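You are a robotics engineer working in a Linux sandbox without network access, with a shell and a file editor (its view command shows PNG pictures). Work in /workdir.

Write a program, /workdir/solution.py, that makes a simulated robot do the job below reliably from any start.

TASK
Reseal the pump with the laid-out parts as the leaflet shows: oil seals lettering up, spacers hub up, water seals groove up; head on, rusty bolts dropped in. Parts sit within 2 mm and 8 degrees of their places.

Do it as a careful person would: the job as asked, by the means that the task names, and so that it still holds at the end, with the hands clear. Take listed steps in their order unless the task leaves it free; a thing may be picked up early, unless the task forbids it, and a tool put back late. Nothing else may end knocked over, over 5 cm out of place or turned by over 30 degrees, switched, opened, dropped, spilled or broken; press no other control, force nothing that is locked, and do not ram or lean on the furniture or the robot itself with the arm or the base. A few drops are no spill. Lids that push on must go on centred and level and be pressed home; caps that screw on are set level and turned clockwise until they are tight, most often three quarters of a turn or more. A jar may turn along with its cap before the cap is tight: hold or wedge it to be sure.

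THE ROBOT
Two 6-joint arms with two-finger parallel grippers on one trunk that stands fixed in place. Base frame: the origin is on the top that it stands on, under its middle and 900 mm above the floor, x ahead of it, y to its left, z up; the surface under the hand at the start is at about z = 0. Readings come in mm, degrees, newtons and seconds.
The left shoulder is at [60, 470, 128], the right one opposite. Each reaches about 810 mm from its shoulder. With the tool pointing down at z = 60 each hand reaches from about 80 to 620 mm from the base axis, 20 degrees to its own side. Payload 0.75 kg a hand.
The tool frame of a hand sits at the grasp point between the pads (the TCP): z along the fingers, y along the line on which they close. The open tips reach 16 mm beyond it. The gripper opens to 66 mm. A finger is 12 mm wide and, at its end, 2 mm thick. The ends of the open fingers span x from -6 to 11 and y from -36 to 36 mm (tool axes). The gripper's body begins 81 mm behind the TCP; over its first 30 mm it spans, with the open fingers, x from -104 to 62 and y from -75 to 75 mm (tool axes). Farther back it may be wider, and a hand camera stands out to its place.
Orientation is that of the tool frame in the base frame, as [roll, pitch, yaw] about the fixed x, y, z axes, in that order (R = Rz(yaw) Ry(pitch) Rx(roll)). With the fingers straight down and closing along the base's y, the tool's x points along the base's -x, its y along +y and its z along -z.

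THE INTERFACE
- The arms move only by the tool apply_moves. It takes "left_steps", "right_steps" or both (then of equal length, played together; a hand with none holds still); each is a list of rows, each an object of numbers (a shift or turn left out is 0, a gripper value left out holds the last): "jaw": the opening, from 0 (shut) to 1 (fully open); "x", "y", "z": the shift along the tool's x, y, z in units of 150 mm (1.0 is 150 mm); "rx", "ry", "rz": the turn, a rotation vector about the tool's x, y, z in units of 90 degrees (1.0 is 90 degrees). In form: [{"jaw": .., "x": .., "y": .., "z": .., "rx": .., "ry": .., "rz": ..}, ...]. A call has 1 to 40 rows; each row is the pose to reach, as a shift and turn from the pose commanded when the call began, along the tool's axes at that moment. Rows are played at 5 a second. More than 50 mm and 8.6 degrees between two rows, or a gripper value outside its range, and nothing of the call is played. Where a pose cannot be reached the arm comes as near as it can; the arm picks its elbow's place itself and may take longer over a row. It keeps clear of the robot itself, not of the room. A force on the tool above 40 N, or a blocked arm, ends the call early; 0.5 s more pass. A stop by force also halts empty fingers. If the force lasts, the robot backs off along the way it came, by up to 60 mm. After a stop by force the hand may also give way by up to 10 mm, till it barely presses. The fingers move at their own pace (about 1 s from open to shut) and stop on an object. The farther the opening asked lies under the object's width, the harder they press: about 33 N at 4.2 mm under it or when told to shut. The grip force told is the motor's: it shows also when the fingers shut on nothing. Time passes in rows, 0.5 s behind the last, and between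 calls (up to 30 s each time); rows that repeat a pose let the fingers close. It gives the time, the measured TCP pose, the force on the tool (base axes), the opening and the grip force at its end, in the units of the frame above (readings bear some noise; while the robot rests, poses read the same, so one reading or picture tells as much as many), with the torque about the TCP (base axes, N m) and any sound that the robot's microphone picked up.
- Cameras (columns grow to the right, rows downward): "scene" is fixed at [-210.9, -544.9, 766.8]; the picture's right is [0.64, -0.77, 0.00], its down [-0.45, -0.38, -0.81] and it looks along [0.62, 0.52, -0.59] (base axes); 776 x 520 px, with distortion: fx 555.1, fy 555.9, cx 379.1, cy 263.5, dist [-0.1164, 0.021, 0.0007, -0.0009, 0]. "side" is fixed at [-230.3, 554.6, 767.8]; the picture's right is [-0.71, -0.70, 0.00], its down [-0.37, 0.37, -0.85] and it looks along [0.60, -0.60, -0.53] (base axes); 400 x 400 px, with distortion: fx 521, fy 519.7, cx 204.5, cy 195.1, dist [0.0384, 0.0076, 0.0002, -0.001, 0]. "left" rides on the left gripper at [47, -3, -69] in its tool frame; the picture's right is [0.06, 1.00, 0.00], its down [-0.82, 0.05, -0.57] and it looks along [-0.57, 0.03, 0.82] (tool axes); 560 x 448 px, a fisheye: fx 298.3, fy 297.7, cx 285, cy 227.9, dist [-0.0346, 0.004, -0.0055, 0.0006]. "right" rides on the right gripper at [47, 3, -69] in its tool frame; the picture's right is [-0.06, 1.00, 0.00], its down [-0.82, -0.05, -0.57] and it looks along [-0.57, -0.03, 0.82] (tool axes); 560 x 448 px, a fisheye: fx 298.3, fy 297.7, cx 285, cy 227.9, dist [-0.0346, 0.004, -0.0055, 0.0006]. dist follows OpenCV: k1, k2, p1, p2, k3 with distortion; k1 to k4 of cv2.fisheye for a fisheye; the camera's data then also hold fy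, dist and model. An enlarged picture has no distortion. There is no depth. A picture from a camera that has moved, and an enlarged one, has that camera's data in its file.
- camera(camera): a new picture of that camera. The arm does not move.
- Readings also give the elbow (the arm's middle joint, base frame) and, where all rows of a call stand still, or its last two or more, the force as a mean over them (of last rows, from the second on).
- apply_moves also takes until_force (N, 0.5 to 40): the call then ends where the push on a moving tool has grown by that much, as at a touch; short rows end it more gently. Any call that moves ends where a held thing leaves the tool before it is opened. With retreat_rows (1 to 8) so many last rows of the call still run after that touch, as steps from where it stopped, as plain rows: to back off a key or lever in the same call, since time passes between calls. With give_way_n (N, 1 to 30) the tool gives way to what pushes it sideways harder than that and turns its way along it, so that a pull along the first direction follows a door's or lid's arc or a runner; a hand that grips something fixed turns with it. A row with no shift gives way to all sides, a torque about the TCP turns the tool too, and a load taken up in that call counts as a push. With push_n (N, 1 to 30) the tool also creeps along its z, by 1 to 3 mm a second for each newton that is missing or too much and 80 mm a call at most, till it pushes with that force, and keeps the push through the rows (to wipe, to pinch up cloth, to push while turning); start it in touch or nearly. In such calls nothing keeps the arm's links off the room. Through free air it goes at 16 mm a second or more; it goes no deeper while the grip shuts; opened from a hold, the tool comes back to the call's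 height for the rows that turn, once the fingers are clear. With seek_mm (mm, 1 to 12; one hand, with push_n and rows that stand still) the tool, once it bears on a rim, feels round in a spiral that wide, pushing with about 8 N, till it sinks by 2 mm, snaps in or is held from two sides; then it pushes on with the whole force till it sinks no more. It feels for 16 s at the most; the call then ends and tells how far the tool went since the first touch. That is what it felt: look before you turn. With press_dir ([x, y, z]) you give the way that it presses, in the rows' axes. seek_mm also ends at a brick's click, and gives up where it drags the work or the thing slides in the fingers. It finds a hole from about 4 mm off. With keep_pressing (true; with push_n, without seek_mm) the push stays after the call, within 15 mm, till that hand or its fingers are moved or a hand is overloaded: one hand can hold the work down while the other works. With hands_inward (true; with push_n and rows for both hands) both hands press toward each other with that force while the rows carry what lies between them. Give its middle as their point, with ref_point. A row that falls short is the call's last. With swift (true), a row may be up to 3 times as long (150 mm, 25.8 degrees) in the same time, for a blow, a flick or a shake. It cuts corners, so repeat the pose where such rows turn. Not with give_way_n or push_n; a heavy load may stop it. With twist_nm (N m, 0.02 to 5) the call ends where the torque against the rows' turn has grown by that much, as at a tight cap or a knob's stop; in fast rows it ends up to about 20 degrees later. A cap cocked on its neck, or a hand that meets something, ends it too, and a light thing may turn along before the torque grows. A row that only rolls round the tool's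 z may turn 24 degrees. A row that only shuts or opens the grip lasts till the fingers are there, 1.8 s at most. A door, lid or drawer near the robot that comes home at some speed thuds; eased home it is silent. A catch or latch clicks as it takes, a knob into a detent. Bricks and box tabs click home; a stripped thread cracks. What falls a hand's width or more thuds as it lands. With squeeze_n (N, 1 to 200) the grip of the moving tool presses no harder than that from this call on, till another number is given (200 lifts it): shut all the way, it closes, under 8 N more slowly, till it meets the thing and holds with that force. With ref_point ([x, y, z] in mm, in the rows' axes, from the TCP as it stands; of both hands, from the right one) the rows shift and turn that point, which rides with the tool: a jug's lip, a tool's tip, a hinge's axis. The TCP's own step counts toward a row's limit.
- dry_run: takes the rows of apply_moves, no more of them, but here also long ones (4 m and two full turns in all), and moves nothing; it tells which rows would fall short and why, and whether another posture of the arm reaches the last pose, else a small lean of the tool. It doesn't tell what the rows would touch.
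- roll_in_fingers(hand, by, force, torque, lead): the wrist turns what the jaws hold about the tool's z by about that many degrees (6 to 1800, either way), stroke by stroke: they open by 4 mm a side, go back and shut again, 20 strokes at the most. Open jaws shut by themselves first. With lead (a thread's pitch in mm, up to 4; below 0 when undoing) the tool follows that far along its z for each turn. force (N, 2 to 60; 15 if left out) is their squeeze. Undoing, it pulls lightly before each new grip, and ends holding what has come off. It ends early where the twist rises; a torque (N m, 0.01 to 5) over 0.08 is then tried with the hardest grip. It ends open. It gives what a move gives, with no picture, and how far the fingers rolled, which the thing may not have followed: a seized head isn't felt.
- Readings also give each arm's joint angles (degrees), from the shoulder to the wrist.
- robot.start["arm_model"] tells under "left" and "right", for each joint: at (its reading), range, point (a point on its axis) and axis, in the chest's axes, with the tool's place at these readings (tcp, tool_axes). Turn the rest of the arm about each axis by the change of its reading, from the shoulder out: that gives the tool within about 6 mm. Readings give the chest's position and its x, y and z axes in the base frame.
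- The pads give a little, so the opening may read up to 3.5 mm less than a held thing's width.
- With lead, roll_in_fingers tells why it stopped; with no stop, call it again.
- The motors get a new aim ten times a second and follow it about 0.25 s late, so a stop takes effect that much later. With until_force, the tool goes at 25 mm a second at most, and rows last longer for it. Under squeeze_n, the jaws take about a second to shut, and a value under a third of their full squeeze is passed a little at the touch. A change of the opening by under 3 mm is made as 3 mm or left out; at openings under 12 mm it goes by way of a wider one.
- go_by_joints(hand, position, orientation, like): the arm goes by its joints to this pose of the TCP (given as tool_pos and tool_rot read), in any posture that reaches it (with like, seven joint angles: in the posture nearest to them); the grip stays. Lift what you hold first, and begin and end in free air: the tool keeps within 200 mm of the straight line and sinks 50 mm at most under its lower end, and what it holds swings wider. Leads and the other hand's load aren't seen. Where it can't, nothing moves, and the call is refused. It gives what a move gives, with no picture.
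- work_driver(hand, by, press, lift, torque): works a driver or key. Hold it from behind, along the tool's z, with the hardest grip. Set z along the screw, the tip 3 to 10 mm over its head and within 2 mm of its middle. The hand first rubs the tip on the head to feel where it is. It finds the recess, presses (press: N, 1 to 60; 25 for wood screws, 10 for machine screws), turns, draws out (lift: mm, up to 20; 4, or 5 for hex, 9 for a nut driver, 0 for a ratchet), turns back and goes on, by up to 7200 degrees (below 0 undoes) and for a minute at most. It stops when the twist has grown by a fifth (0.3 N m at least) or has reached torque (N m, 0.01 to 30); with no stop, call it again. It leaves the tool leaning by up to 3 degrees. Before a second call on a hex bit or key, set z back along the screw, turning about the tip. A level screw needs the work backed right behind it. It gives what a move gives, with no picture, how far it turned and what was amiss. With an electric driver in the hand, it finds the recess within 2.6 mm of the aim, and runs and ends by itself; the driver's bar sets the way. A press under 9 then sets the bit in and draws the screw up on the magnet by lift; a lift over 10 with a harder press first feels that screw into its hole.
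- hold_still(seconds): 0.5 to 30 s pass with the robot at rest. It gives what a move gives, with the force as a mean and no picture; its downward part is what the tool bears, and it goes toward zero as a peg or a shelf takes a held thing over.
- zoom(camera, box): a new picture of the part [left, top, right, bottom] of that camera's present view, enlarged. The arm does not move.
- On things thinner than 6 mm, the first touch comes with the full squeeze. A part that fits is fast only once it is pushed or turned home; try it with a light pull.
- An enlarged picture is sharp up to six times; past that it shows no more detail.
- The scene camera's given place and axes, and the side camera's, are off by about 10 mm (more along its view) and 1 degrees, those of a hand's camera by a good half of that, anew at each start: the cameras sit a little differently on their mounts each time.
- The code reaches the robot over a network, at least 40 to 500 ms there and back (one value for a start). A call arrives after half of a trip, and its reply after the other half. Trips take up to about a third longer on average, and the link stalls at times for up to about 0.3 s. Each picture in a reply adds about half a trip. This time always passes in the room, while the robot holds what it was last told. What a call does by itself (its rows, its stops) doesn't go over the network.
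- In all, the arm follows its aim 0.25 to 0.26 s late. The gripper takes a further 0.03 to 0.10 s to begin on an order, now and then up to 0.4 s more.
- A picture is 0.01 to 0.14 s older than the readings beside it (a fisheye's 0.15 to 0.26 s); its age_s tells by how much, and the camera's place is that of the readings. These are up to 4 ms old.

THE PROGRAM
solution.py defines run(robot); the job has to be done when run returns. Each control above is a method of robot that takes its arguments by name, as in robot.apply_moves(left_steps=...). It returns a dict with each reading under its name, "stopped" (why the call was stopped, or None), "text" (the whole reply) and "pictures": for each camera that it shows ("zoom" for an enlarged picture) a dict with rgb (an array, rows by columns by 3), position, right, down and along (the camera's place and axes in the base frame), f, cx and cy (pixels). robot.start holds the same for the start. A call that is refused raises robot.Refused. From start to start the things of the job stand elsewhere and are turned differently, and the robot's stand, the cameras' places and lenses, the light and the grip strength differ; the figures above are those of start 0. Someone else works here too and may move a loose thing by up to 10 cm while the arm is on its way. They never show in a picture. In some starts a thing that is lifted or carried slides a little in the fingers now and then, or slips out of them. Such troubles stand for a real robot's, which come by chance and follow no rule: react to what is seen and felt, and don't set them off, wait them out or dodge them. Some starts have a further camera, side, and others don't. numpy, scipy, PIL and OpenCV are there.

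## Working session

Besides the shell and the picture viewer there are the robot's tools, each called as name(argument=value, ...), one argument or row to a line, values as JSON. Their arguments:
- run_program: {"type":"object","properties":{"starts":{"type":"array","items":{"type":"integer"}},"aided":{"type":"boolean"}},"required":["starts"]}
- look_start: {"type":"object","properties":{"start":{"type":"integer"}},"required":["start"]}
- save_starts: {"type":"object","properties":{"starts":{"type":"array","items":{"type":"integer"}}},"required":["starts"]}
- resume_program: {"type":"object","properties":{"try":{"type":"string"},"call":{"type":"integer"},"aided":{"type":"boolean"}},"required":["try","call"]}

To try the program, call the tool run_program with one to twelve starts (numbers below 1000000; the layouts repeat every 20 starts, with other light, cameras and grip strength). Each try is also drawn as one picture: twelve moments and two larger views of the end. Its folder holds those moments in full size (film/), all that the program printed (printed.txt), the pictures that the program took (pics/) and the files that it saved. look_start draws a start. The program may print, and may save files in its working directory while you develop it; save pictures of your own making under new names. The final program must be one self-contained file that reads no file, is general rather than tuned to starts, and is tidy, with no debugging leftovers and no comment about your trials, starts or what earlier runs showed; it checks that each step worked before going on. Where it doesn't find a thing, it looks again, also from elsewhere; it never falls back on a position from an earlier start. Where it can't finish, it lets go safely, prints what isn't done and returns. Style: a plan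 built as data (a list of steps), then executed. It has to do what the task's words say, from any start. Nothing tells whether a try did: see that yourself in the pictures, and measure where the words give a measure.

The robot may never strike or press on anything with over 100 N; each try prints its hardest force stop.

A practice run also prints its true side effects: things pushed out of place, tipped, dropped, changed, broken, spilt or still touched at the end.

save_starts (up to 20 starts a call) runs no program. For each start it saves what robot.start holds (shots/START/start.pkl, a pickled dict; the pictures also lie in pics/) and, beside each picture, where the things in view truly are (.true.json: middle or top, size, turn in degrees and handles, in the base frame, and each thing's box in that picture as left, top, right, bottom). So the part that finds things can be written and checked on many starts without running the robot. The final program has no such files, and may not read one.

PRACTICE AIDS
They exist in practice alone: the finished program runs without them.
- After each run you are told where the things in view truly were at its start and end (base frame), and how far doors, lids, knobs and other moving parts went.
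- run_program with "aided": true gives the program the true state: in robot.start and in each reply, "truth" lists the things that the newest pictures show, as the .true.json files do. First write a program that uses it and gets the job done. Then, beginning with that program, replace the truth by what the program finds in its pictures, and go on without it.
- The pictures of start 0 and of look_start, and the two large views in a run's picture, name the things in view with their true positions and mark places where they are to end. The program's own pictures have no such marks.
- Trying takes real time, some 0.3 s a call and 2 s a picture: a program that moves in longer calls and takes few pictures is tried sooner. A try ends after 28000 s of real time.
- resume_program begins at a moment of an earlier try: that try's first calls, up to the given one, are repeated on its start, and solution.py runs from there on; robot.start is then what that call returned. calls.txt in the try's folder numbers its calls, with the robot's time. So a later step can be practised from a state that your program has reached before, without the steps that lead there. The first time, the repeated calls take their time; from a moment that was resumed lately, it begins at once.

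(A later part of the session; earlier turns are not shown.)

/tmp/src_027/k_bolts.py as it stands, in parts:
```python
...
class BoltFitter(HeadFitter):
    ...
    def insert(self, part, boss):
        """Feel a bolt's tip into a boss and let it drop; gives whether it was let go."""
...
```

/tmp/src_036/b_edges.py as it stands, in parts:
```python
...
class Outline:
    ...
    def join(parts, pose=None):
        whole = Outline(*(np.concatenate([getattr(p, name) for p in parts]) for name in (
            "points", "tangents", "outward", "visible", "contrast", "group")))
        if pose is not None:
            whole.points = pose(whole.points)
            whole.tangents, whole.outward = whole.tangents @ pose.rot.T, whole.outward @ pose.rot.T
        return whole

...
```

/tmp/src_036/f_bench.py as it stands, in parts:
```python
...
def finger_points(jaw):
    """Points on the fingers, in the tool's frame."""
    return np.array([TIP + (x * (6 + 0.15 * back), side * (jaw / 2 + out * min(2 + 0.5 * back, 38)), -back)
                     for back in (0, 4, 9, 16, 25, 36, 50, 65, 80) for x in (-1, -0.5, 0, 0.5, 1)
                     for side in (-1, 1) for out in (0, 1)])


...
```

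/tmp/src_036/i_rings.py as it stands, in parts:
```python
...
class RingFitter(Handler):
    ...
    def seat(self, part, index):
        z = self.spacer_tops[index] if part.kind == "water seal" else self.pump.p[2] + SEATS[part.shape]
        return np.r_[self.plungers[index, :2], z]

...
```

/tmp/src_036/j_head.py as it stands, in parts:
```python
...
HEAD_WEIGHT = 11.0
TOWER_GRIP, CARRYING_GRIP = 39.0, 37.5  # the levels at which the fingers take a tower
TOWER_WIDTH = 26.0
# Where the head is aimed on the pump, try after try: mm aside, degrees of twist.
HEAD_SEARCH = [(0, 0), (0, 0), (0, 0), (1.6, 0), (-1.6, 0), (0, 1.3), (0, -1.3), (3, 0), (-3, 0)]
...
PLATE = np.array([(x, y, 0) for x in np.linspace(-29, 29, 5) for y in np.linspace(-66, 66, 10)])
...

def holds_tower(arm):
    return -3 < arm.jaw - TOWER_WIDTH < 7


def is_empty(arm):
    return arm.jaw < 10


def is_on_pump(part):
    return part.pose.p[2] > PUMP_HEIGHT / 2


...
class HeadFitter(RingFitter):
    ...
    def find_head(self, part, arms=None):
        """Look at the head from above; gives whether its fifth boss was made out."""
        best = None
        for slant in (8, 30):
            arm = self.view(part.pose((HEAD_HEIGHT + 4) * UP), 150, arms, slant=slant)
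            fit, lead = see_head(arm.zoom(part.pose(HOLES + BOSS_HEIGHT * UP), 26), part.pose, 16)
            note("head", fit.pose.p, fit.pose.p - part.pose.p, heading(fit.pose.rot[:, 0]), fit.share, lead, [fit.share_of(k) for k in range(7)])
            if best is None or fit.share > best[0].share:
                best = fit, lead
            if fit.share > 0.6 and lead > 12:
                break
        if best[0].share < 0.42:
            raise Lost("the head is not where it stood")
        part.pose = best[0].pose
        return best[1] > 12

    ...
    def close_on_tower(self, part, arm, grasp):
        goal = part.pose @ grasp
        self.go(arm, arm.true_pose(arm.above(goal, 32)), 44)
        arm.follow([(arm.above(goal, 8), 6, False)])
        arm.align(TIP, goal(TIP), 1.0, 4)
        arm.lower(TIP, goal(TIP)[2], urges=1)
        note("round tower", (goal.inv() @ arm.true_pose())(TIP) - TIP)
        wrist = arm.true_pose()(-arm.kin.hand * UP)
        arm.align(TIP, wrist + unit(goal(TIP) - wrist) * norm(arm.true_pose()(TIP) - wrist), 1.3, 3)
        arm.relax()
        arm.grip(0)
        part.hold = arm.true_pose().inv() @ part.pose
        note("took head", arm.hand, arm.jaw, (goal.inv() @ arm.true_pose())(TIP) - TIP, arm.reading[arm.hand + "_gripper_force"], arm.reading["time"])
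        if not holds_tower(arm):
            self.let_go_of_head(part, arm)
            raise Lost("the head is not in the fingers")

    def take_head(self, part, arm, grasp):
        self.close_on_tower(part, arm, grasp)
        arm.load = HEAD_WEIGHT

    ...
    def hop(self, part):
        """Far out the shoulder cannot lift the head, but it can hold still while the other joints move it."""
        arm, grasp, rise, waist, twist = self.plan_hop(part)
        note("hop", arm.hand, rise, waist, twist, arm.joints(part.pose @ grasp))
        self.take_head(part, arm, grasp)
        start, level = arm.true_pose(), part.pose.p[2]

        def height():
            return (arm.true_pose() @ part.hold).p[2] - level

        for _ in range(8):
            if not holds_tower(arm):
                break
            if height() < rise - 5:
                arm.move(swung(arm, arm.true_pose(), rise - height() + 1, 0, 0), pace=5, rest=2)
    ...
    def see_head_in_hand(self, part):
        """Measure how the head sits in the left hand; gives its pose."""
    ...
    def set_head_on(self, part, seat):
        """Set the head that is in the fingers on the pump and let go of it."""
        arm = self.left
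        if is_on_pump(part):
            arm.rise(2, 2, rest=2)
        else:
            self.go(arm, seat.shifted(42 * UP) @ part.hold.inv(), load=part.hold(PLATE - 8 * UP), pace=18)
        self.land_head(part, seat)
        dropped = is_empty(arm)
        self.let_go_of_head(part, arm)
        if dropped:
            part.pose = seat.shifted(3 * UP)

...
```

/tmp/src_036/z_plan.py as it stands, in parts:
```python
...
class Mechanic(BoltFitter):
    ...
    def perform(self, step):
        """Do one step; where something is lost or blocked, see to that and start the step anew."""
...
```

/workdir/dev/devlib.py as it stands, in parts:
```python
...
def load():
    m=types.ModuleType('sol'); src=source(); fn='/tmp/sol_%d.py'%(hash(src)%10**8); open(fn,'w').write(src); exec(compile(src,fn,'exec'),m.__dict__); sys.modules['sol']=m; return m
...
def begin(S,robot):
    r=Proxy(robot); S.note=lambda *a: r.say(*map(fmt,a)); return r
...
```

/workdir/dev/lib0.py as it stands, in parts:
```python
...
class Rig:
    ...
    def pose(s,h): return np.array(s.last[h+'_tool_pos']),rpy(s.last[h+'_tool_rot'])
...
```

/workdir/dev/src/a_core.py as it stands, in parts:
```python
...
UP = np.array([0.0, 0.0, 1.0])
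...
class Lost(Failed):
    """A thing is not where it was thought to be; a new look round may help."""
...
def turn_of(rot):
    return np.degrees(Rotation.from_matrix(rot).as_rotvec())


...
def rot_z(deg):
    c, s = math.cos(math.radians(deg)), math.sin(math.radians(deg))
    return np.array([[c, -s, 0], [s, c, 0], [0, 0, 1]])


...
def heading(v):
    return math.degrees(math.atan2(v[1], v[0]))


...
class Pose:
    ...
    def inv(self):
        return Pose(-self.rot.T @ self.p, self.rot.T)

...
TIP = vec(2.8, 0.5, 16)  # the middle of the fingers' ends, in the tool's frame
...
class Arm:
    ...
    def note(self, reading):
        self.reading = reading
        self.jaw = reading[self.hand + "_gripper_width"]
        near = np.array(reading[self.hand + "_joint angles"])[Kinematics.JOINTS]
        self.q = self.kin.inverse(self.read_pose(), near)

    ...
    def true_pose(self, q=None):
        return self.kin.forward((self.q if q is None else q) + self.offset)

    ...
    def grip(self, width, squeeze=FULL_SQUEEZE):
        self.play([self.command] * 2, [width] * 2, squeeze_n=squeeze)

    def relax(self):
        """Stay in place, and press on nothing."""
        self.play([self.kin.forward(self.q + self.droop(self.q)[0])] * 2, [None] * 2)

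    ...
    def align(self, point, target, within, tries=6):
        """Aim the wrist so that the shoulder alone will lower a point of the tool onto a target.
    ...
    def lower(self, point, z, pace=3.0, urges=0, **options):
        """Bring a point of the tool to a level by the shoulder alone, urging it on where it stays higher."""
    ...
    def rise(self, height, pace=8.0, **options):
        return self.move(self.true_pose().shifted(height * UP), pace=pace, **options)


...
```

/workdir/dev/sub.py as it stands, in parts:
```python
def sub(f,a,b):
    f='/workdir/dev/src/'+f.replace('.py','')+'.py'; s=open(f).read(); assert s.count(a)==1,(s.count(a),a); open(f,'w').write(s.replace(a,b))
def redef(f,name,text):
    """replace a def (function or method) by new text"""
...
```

View /tmp/m.png

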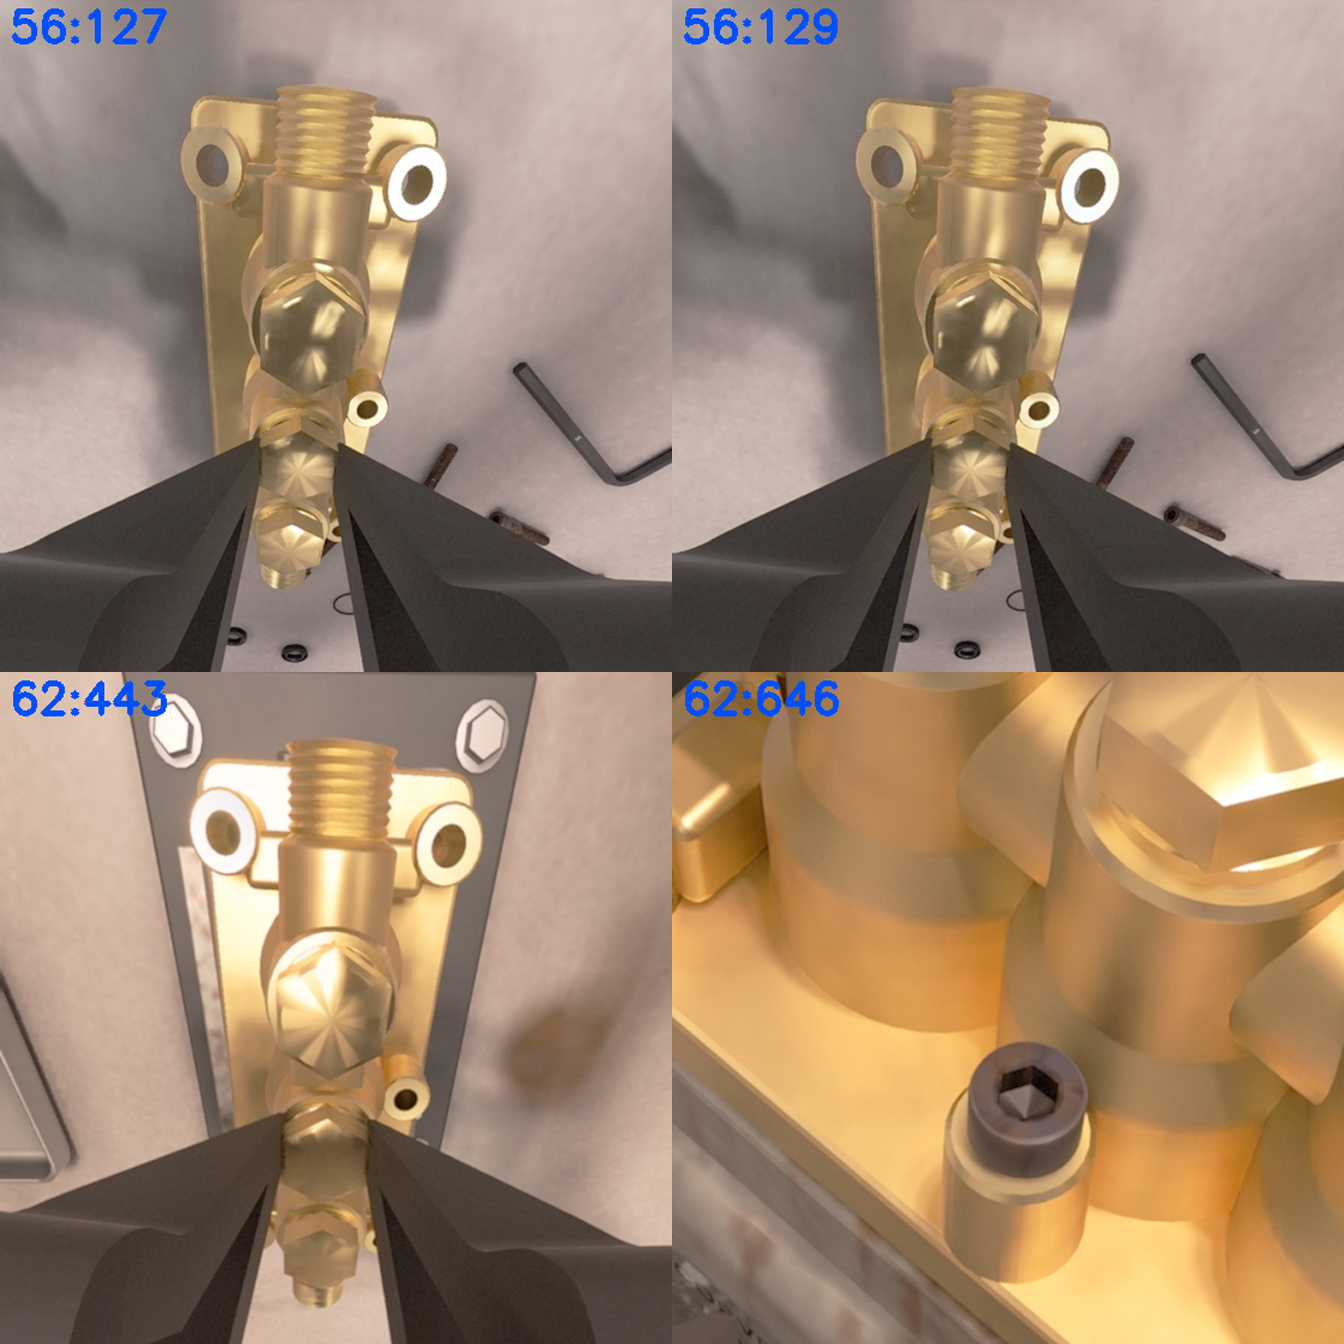

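```bash
cd /workdir; ls runs | tail -12; for r in runs/038*; do echo $r; grep -h "TRIAL\|took head" $r/out.txt | tail -18 | cut -c1-200; done | head -120
```

```text
037_start42
037_start56
037_start61
037_start62
037_start67
038_start35
038_start36
038_start41
038_start42
038_start56
038_start62
038_start67
runs/038_start35
[74] took head left 25.70 [ 0.68 -0.36  1.36] 24.20 169.10
[91] took head left 25.30 [ 1.1  -0.18 -0.72] 24.00 207.80
[99] TRIAL l-42/34/0 24.00 25.30 [2.7(0.7)@2 7.1(0.7)@10 d7.4]
[107] took head left 25.30 [0.02 0.21 1.11] 23.70 239.70
[115] TRIAL l35/34/0 23.70 25.30 [1.4(0.7)@3 4.3(0.7)@10 d12.1]
runs/038_start36
[71] took head right 27.50 [-0.46  0.07  2.34] 20.80 155.70
[94] took head left 25.50 [0.6  0.89 0.88] 21.30 207.80
[102] TRIAL l-42/34/0 21.30 25.50 [5.2(0.6)@2 8.5(0.4)@10 d9.3]
[110] took head left 25.50 [0.28 0.98 0.3 ] 21.10 247.00
[118] TRIAL l35/34/0 21.10 25.50 [2.8(0.7)@2 6.3(0.7)@10 d7.0]
[126] took head left 25.50 [-0.64 -0.66 -0.36] 21.00 275.40
[134] TRIAL l-5/43/5 21.00 25.50 [0.8(0.8)@2 4.2(0.8)@10 d5.0]
[142] took head left 25.50 [-1.78 -0.91 -0.1 ] 20.90 306.80
[150] TRIAL l-25/39/5 20.90 25.50 [2.9(0.7)@2 5.5(0.7)@10 d8.4]
runs/038_start41
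[72] took head right 26.40 [ 0.94 -0.96  0.98] 20.60 166.00
[92] took head right 25.50 [1.04 0.   0.71] 19.60 209.50
[114] took head left 25.50 [ 0.49 -2.27  2.94] 19.90 260.10
[122] TRIAL l-42/34/0 19.90 25.50 [17.8(0.3)@3 4.0(0.3)@10 d0.6]
runs/038_start42
[71] took head left 25.30 [-0.29  0.26  0.56] 21.90 190.90
[92] took head left 25.30 [1.87 0.2  0.35] 21.70 242.10
[100] TRIAL l-42/34/0 21.70 25.30 [4.4(0.8)@3 8.1(0.8)@11 d8.7]
[107] took head left 25.60 [-0.16  0.32  0.66] 22.10 282.80
[115] TRIAL l35/34/0 22.10 25.60 [1.5(0.7)@3 4.3(0.7)@11 d6.3]
[124] took head left 25.30 [-1.36  0.18  0.06] 21.70 318.10
[132] TRIAL l-5/43/5 21.70 25.30 [0.7(0.9)@3 3.7(0.8)@11 d4.7]
[142] took head left 25.30 [-0.78 -0.02  0.76] 22.00 357.70
[150] TRIAL l-25/39/5 22.00 25.30 [-0.3(0.5)@3 3.4(0.5)@11 d12.1]
runs/038_start56
[69] took head right 32.30 [ 3.64 -1.9   9.37] 22.00 154.90
[95] took head left 25.50 [ 0.53  1.14 -0.02] 22.30 212.90
[101] TRIAL l-42/34/0 22.30 25.50 [LEFT]
[111] took head left 25.50 [-1.66  0.01  0.36] 22.40 241.10
[117] TRIAL l35/34/0 22.40 25.50 [LEFT]
[125] took head left 25.50 [ 1.65 -0.14  1.1 ] 21.80 261.40
[133] TRIAL l-5/43/5 21.80 25.50 [15.4(0.7)@2 15.5(0.7)@10 d14.1]
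[143] took head left 25.50 [-1.06 -0.8   0.91] 22.20 294.10
[149] TRIAL l-25/39/5 22.20 25.50 [LEFT]
[159] took head left 24.10 [-0.69 -0.31  1.45] 22.00 321.50
[167] TRIAL l0/37.5/5 22.00 24.10 [6.9(0.4)@2 6.3(0.4)@10 d8.3]
runs/038_start62
[74] took head left 25.50 [-1.15  0.33  1.25] 20.10 198.00
[90] took head left 25.50 [-0.26  0.13 -0.06] 19.80 241.80
[98] TRIAL l-42/34/0 19.80 25.50 [3.7(0.8)@3 11.4(0.4)@11 d9.9]
[106] took head left 25.50 [-0.92  0.47 -1.24] 20.00 283.80
[114] TRIAL l35/34/0 20.00 25.50 [2.1(0.7)@3 7.2(0.7)@11 d7.7]
[125] took head left 25.30 [ 0.08 -0.14 -0.74] 19.80 324.00
[133] TRIAL l-5/43/5 19.80 25.30 [1.8(0.8)@3 6.1(0.9)@11 d6.6]
[141] took head left 25.30 [-0.06  0.39 -0.34] 20.60 361.10
[149] TRIAL l-25/39/5 20.60 25.30 [3.0(0.7)@3 8.7(0.7)@11 d14.4]
runs/038_start67
[71] took head left 27.80 [-1.09  0.69  1.4 ] 21.20 168.00
[91] took head left 25.40 [ 1.96  0.72 -0.15] 20.80 215.80
[99] TRIAL l-42/34/0 20.80 25.40 [6.3(0.4)@3 7.2(0.4)@10 d6.0]
```

```bash
cd /workdir; cp -r dev/src /tmp/src_038; sed -n 378,392p dev/src/a_core.py; grep -n "head in hand\|took head\|over pump\|RESULT head" runs/036_start62/out.txt | cut -c1-170 | head -30
python - <<'E'
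import sys; sys.path.insert(0,'dev')
from sub import *
sub('j_head','''TOWER_WIDTH = 26.0
''','''TOWER_WIDTH, PLUG_WIDTH = 26.0, 18.0
PLUG_FOOT = 48.0  # the level at which the flats of a tower's plug begin
STRONG_GRIP = 27.0  # N; in a weaker grip the round tower slides through the fingers
''')
redef('j_head','take_head','''
    def close_on_plug(self, part, arm):
        """Move the fingers up from the tower to the flats of its plug."""
        tips = finger_points(PLUG_WIDTH)[:20]
        for above in (0, 2, 4):
            arm.grip(TOWER_WIDTH + 8)
            lowest = min(tips, key=lambda tip: arm.true_pose()(tip)[2])
            level = part.pose.p[2] + PLUG_FOOT + above
            arm.rise(level + 4 - arm.true_pose()(lowest)[2], 5)
            arm.align(TIP - 5 * UP, part.pose.p + (level + 6) * UP, 1.3, 3)
            arm.lower(lowest, level)
            arm.relax()
            arm.grip(0)
            note("plug", arm.jaw, part.pose.inv()(arm.true_pose()(lowest)), part.pose.inv()(arm.true_pose()(TIP - 5 * UP)), arm.reading["time"])
            if arm.jaw < PLUG_WIDTH + 2.5:
                break
        part.hold = arm.true_pose().inv() @ part.pose

    def take_head(self, part, arm, grasp):
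        self.close_on_tower(part, arm, grasp)
        if arm.reading[arm.hand + "_gripper_force"] < STRONG_GRIP:
            self.close_on_plug(part, arm)
        arm.load = HEAD_WEIGHT
''')
sub('j_head','''        start, level = arm.true_pose(), part.pose.p[2]
''','''        start, level, width = arm.true_pose(), part.pose.p[2], min(arm.jaw, TOWER_WIDTH)
''')
sub('j_head','''            if not holds_tower(arm):
                break
''','''            if arm.jaw < width - 3 or is_empty(arm):
                break
''')
sub('j_head','''        if not holds_tower(arm):
            self.let_go''','''        if not -3 < arm.jaw - TOWER_WIDTH < 7:
            self.let_go''')
redef('j_head','holds_tower','')
sub('j_head','''load=part.hold(PLATE - 8 * UP), pace=18)
''','''load=part.hold(PLATE - 8 * UP), pace=18)
            if is_empty(arm):
                part.hold, arm.load = None, 0.0
                raise Lost("the head has slipped out of the fingers")
''')
sub('j_head','if best[0].share < 0.42:','if best[0].share < (0.42 if is_on_pump(part) else 0.55):')
E
sed -n 18,36p dev/src/j_head.py; grep -n holds_tower dev/src/*
```

```text
        roll, pitch = lever @ fore[:, 2], lever @ (fore @ rot_z(t[3]))[:, 1]
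        sag = vec(0, -0.56 - 0.84 * out, -0.48, 0.37 * roll, -0.18 * pitch, 0)
        friction = vec(0.14, 0.5 + 0.48 * abs(out), 0.38, 0.13, 0.16, 0.1)
        if self.load:
            extra = self.load * self.kin.jacobian(q, TIP)[2] * 57.3 / 1000 / STIFFNESS
            sag, friction = sag + extra, friction + 0.3 * np.abs(extra)
        return sag, friction

    def take_command(self):
        """Give an absolute command for the present posture, so that the commanded pose is known."""
        pose = self.kin.forward(self.q + self.droop(self.q)[0])
        angles = Rotation.from_matrix(pose.rot).as_euler("xyz", degrees=True)
        try:
            self.note(self.robot.go_by_joints(hand=self.hand, position=pose.p.tolist(), orientation=angles.tolist(),
                                              like=self.reading[self.hand + "_joint angles"]))
144:[405] RESULT head [ 154.8  -230.67  -82.28] [-0.06  0.04 59.14]
147:[410] took head left 26.50 [1.31 0.57 0.45] 20.20 936.30
153:[421] RESULT head [-212.71 -132.12  -83.53] [ -0.07   0.03 168.16]
157:[431] took head left 25.50 [1.09 0.54 0.78] 20.00 994.90
158:[434] head in hand [ -0.21   1.91 -11.68] [ 1.14 -0.11  1.55] 0.90 25.30 1007.20
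159:[434] over pump 0 0 [-0.08  3.8  31.2 ] [ 1.32 -0.42  1.69] [0.20 -1.20 -5.30]
162:[438] head in hand [-0.26  0.11 -1.39] [0.18 0.19 0.73] 0.88 25.30 1014.00
163:[438] over pump 0 0 [-0.86  1.03  8.28] [-0.21 -0.2   0.76] [-2.40 3.10 -7.70]
165:[440] head in hand [-1.33 -0.67 -1.06] [0.3  1.14 1.23] 0.88 25.30 1020.70
166:[440] over pump 0 0 [0.21 0.2  7.32] [-0.05  0.77  1.01] [0.30 -0.50 1.70]
168:[443] head in hand [ 1.45  0.91 -2.86] [-0.66 -0.83 -1.8 ] 0.76 18.00 1029.20
169:[443] over pump 1.60 0 [-0.46  0.12  0.04] [-0.35  0.64 -1.73] [-7.20 4.00 5.60]
171:[448] RESULT head [-0.65  0.97 -0.47] [-0.06 -0.03 -2.  ]
257:[638] took head left 25.30 [0.61 0.15 0.77] 20.20 1490.50

def closes_on_tower(grasp):
    """Whether the fingers stay clear of the outer towers when they hold the middle one."""
    points = grasp(finger_points(TOWER_WIDTH + 0.4))
    outer = radial(np.abs(points) - (0, 30, 0))
    return not ((outer < np.where(points[:, 2] < 47, 13, 11)) & (points[:, 2] < HEAD_HEIGHT + 2)).any()



def is_empty(arm):
    return arm.jaw < 10


def is_on_pump(part):
    return part.pose.p[2] > PUMP_HEIGHT / 2


def shoulder_torque(arm, pose):
    """What the arm's own weight and the head's ask of the shoulder."""
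```

```bash
cd /workdir; cat dev/src/e_see.py | sed -n 1,230p
```

```text
# ---------------------------------------------------------------- seeing the parts from close by

LEVEL = np.eye(3)
FIXED = 0.01
LOW_VIEW = 45.0  # degrees from straight above


def lying_bolt(middle, way):
    """The pose of a bolt on the bench whose head lies toward a heading from its middle."""
    rot = rot_z(way) @ rot_y(87)
    return Pose(middle + 17 * rot[:, 2], rot)


def resting(kind, spot, way):
    """The pose of a ring or bolt that lies at a spot of the bench top."""
    return lying_bolt(spot + 4.1 * UP, way) if kind == "bolt" else Pose(spot, rot_z(way))


def middle_of(kind, pose):
    return pose({"bolt": -17, "head": 24}.get(kind, 3) * UP)


def lying_outline(shape, pose, picture, feet=False):
    """A ring on the bench; seen from low down, a seal's flanks tell its distance and that it is no washer."""
    whole, eye = ring_outline(shape, pose, picture, feet), pose.inv()(picture.camera.p)
    if shape.endswith("spacer") or angle_between(eye, UP) < LOW_VIEW:
        return whole
    wall = np.linspace(*TUBES[shape][0, 0], 6)[2:5]
    flanks = [side for r, z in wall for side in tube_flanks(r + 0.08, z - 0.5, z + 0.5, eye, 4, contrast=1)]
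    return Outline.join([whole, Outline.join(flanks, pose)])


def see_ring(picture, shape, rough, reach):
    """A ring that lies on the bench, level or with one side propped on something."""
    def fitted(start, tilt, reaches):
        return Fit([picture], outline, start, (2, 2, 2, tilt, tilt, FIXED), LEVEL, reaches, yellow)

    def match(roughs):
        pose, _ = best_match(picture, partial(outline, feet=True), roughs, reach, 3, yellow=yellow)
        if angle_between(eye - rough.p, UP) > LOW_VIEW:
            pose.p = eye + unit(pose.p - eye) * norm(rough.p - eye)
        return pose

    outline, yellow, eye = partial(lying_outline, shape), float(shape.endswith("spacer")), picture.camera.p
    start = match([Pose(rough.p, LEVEL)])
    level, tilted = fitted(start, 1, (14, 8, 5, 3)), [fitted(start, 8, (18, 14, 10, 8, 5, 3))]
    if max(level.share, tilted[0].share) < 0.72:
        propped = [Pose(rough.p + 0.15 * tilt * UP, turn(np.cross(UP, low) * tilt))
                   for tilt in (9, 18) for low in spokes(10)]
        tilted.append(fitted(match(propped), 6, (14, 10, 8, 5, 3)))
    return max([level] + tilted, key=lambda fit: fit.share + 0.06 * (fit is level))


def face_shades(picture, pose, radii, z):
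    """Logarithms of the brightness on circles round a ring's axis: radius by angle."""
    points = pose(np.multiply.outer(radii, spokes(216)) + z * UP)
    return np.log(picture.sample(cv2.GaussianBlur(picture.gray(), (0, 0), 1.1), picture.project(points)) + 3)


def groove_depth(picture, pose):
    """How much darker the middle of a seal's face is than its inner lip."""
    lip, middle = (face_shades(picture, pose, radii, 4.9).mean(0) for radii in ((6.6, 6.9), (8.2, 8.5, 8.8)))
    return float(np.median(lip - middle))


def lettering(picture, pose):
    """How strongly the eight lettered panels of an oil seal show on a ring's face."""
    shade = face_shades(picture, pose, np.linspace(7.7, 8.9, 5), 4.5).mean(0)
    ripple = np.clip(shade - ndimage.median_filter(shade, 31, mode="wrap"), -0.5, 0.5)
    return float(abs(np.fft.rfft(ripple)[8])) * 2 / len(ripple)


def see_seal(picture, rough, reach):
    """The fit and the kind of a dark ring on the bench; a plain washer has no kind."""
    water = see_ring(picture, "water seal", rough, reach)
    if water.share_of(3) > 0.7 and groove_depth(picture, water.pose) > 0.3:
        return water, "water seal"
    oil = see_ring(picture, "oil seal", rough, reach)
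    return oil, "oil seal" if lettering(picture, oil.pose) > 0.1 else None


def brassiness(pictures, place):
    """How yellow a spacer is beside the bench top, over the views that are free of glare."""
    radii, values = np.arange(7, 23, 0.7), []
    for picture in pictures:
        uv = picture.project(place + 3 * UP + np.multiply.outer(radii, spokes(48)))
        if (25 < angle_between(picture.camera.p - place, UP) < 70 and picture.shows(uv).all()
                and picture.sample(picture.arm.open_view, uv).all()):
            rgb = picture.sample(picture.rgb.astype(np.float32), uv)
            yellow = np.log((rgb[..., 1] + 4) / (rgb[..., 2] + 4))
            yellow = (yellow - np.median(yellow[radii > 17]))[radii < 13.5]
            brass = (yellow > 0.2) & (rgb[radii < 13.5].max(2) < 250)
            if brass.mean() > 0.4:
                values.append(np.median(yellow[brass]))
    return float(np.mean(values)) if values else math.nan


def see_bolt(picture, rough, reach):
    way, middle = heading(rough.rot[:, 2]), middle_of("bolt", rough)
    roughs = [lying_bolt(middle, way + back + d) for back in (0, 180) for d in range(-9, 10, 3)]
    start, _ = best_match(picture, bolt_outline, roughs, reach, 4)
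    start = Fit([picture], bolt_outline, start, (2, 2, 1.5, 1, 1, 5)).pose
    return Fit([picture], bolt_outline, start, (2, 2, 1.2, 1.2, 1.2, 5), reaches=(6, 4, 3))


def see_head(picture, rough, reach, turns=range(-6, 7, 2)):
    """The standing head, and how clearly its fifth boss tells which way round it is."""
    start, _ = best_match(picture, head_outline, [Pose(rough.p, rot_z(d) @ rough.rot) for d in turns], reach, 2, yellow=1)
    fits = [Fit([picture], head_outline, Pose(start.p, rot_z(back) @ start.rot), (3, 3, 2, 0.3, 0.3, 3),
                reaches=(8, 6, 4, 3), yellow=1, least=0.04) for back in (0, 180)]
    return max(fits, key=lambda fit: fit.evidence(4)), abs(fits[0].evidence(4) - fits[1].evidence(4))


def see_held_head(picture, hold):
    """The head between the fingers: it can slide down and swivel about the line on which they close."""
    rough, fits = picture.tool @ hold, []
    for slid in (1, 5, 9, 13, 17, -3):
        fits.append(Fit([picture], head_outline, rough.shifted(-slid * UP), (1, 1.5, 2, 2, 1, 1.5), rough.rot,
                        (14, 10, 8, 6, 4, 3), 1, 0.04))
        if fits[-1].share > 0.68:
            break
    return max(fits, key=lambda fit: fit.share)


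def see_pump(pictures, rough, reach):
    roughs = [Pose(rough.p, rot_z(d) @ rough.rot) for d in range(-4, 5, 2)]
    start, _ = best_match(pictures[-1], pump_outline, roughs, reach, 2)
    return Fit(pictures, pump_outline, start, (3, 3, 3, 0.2, 0.2, 2), reaches=(10, 8, 6, 4, 3), least=0.03)


def see_held_ring(picture, shape, hold, plunger=None):
    """A ring between the fingers: it can slide along them and swivel about the line on which they close."""
    tool, yellow = picture.tool, float(shape.endswith("spacer"))
    squash = max(0.0, 1 - (picture.jaw + 0.3) / 21) if shape.endswith("water seal") else 0.0

    def outline(pose, picture):
        whole = ring_outline(shape, pose, picture, plunger=plunger)
        whole.points = whole.points - squash * np.outer((whole.points - pose.p) @ tool.rot[:, 1], tool.rot[:, 1])
        return whole

    roughs = [tool @ Pose(hold.p + z * UP, rot_y(tilt) @ hold.rot) for z in (-2, 0, 2) for tilt in (-12, 0, 12)]
    slid = tool.inv() @ best_match(picture, outline, roughs, 2.5, 3, yellow=yellow)[0]
    slid.p[1] = hold.p[1]
    fits = [Fit([picture], outline, tool @ start, (1.5, 0.5, 1.2, 1.5, 6, FIXED), tool.rot, reaches, yellow)
            for start, reaches in ((hold, (24, 18, 14, 10, 8, 5, 3)), (slid, (12, 10, 8, 5, 3)))]
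    return fits[int(fits[1].share > fits[0].share + 0.03)]


def see_held_bolt(picture, hold):
    """A bolt whose head is between the fingers; as it can swivel there, its two ends are sought apart."""
    def outline(pose, picture, groups=(0, 1, 2, 3)):
        whole = Outline.join([bolt_outline(pose, picture), Outline.join([circle(3 * UP, 4.6, 32, group=1)], pose)])
        whole.contrast = whole.contrast * (whole.group != 1)
        whole.visible = whole.visible & np.isin(whole.group, groups)
        return whole

    def sight(groups, z, reach):
        point = rough(z * UP)
        scale = picture.focal[0] / norm(point - eye)
        scores, shifts = shift_scores(picture, outline(rough, picture, groups), reach * scale, 3)
        scores = scores - 0.12 * np.hypot(*np.meshgrid(shifts, shifts)) / (reach * scale)
        row, column = np.unravel_index(scores.argmax(), scores.shape)
        return picture.camera.rot @ picture.rays(picture.project(point) + [shifts[column], shifts[row]])

    rough, eye = picture.tool @ hold, picture.camera.p
    head, ray = sight([1], 0, 4) * norm(rough.p - eye), sight([2, 3], -BOLT_LENGTH, 7)
    tip = ray * (ray @ head + math.sqrt(max(BOLT_LENGTH ** 2 - norm(np.cross(ray, head)) ** 2, 0)))
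    start = Pose(eye + head, swing(rough.rot[:, 2], head - tip) @ rough.rot)
    return Fit([picture], outline, start, (0.8, 0.6, 0.8, 2, 2, 2), picture.tool.rot, (7, 5, 3))


def see_boss(picture, rough, reach):
    """The top of one of the head's bosses, with its hole."""
    start, _ = best_match(picture, boss_outline, [Pose(rough, LEVEL)], reach, 2, yellow=1)
    return Fit([picture], boss_outline, start, (1, 1, 0.7, FIXED, FIXED, FIXED), reaches=(8, 6, 4, 3), yellow=1, least=0.04)


def steel_share(picture, point, offsets, dark=0):
    """How many spots near a point (mm toward the camera, sideways and up) show steel, not brass or its glare."""
    spots = point + np.array(list(product(*offsets))) @ rot_z(heading(picture.camera.p - point)).T
    light, yellow = picture.sample(edge_channels(picture), picture.project(spots)[None])[0].T
    return float(np.mean((yellow < 0.14) & (light < 150) | (light < dark)))


def covers_far_side(picture, boss):
    """Whether a bolt hides the far side of a boss's top; in the shade it mirrors the brass."""
    return steel_share(picture, boss, ((-5.5, -4.5), (-1.2, 0, 1.2), [0]), 45) > 0.6


def shank_in_boss(picture, boss):
    """Whether a bolt's shank covers the far side of a boss's top and leaves its near side free."""
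    note("shank", covers_far_side(picture, boss), steel_share(picture, boss, ((4.8, 5.6), (-1.2, 0, 1.2), [0])))
    return covers_far_side(picture, boss) and steel_share(picture, boss, ((4.8, 5.6), (-1.2, 0, 1.2), [0])) < 0.4


def see_dropped_bolt(picture, boss):
    """Whether a boss is "empty", or its bolt is "standing" on the pump's top or is "down"."""
    (down, lead), (standing, rival) = (
        best_match(picture, partial(filled_boss_outline, height), [Pose(boss, LEVEL)], 4, 2, yellow=1)
        for height in (0, STANDING_HEIGHT))
    note("standing", lead, rival)
    if not covers_far_side(picture, (down if lead > rival else standing).p):
        return "empty"
    return "down" if lead > rival + 0.18 else "standing"


def see_plunger(picture, top, floor, slides):
    """The top of a plunger that may have slid by any of these heights; rings hide it up to a floor."""
    def outline(pose, picture):
        return plunger_outline(pose, picture, min(10.0, pose.p[2] - floor))

    start, _ = best_match(picture, outline, [Pose(top + z * UP, LEVEL) for z in slides], 1.0, 2)
    return Fit([picture], outline, start, (0.7, 0.7, 0.2 * np.ptp(slides) + 0.1, FIXED, FIXED, FIXED),
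               reaches=(8, 6, 4, 3), least=0.03)


def see_threaded_ring(picture, shape, top, seat):
    """A ring on a plunger: level at any height down to its seat, or hanging askew from the plunger's top."""
    outline, yellow = partial(ring_outline, shape, plunger=top), float(shape == "spacer")
    level = [Pose(np.r_[top[:2], z], LEVEL) for z in np.arange(seat - 1, top[2] + 1, 0.7)]
    askew = [Pose(top + 0.7 * low - (1 + 0.07 * tilt) * UP, turn(np.cross(UP, low) * tilt))
             for tilt in (7, 14, 21, 28, 35) for low in spokes(16)]
    starts = [best_match(picture, outline, roughs, reach, 2, yellow=yellow)[0] for roughs, reach in ((level, 0.6), (askew, 2.5))]
    fits = [Fit([picture], outline, start, (0.8, 0.8, 3, 6, 6, FIXED), reaches=(12, 10, 8, 6, 4, 3), yellow=yellow)
            for start in starts]
    return fits[int(fits[1].share > fits[0].share + 0.03)]
```

```bash
cd /workdir; python - <<'E'
import re
f='dev/src/j_head.py'; s=open(f).read(); s=s.replace('\n\n\n\ndef is_empty','\n\n\ndef is_empty'); open(f,'w').write(s)
E
cat > dev/exp15.py <<'E'
import sys; sys.path.insert(0,'/workdir/dev')
from devlib import *
import traceback
S=load()
from sol import *
note=lambda *a: S.note(*a)
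S.STRONG_GRIP=99
class M(S.Mechanic):
    out=[]
    def land_head(s,part,seat):
        super().land_head(part,seat); arm=s.left
        if is_empty(arm): s.out.append('EMPTY'); return
        across=rot_z(heading(seat.p-arm.kin.shoulder))[:,1]
        for aside in (1.6,0):
            arm.rub(part.hold.p,seat.p+aside*across-4.5*UP,0,4)
            h=s.see_head_in_hand(part); note('RUBBED',h.p-seat.p,turn_of(seat.rot.T@h.rot),arm.jaw); s.out.append('j%.1f'%arm.jaw)
    def hop(s,part):
        super().hop(part); s.out.append('hop')
def run(robot):
    t0=time.time(); r=begin(S,robot); r.deadline=t0+16*60; w=M(r)
    try:
        w.perform(PLAN[9]); w.out.append('OK')
    except TimeUp: note('TIME CAP'); w.out.append('T')
    except Exception: note(traceback.format_exc()); w.out.append('X')
    print(' '.join(w.out),'calls',r.n,'real %.0f'%(time.time()-t0))
E
cp dev/exp15.py solution.py; python -c "
import sys; sys.path.insert(0,'.')
import solution; print('ok')"
```

```text
ok
```

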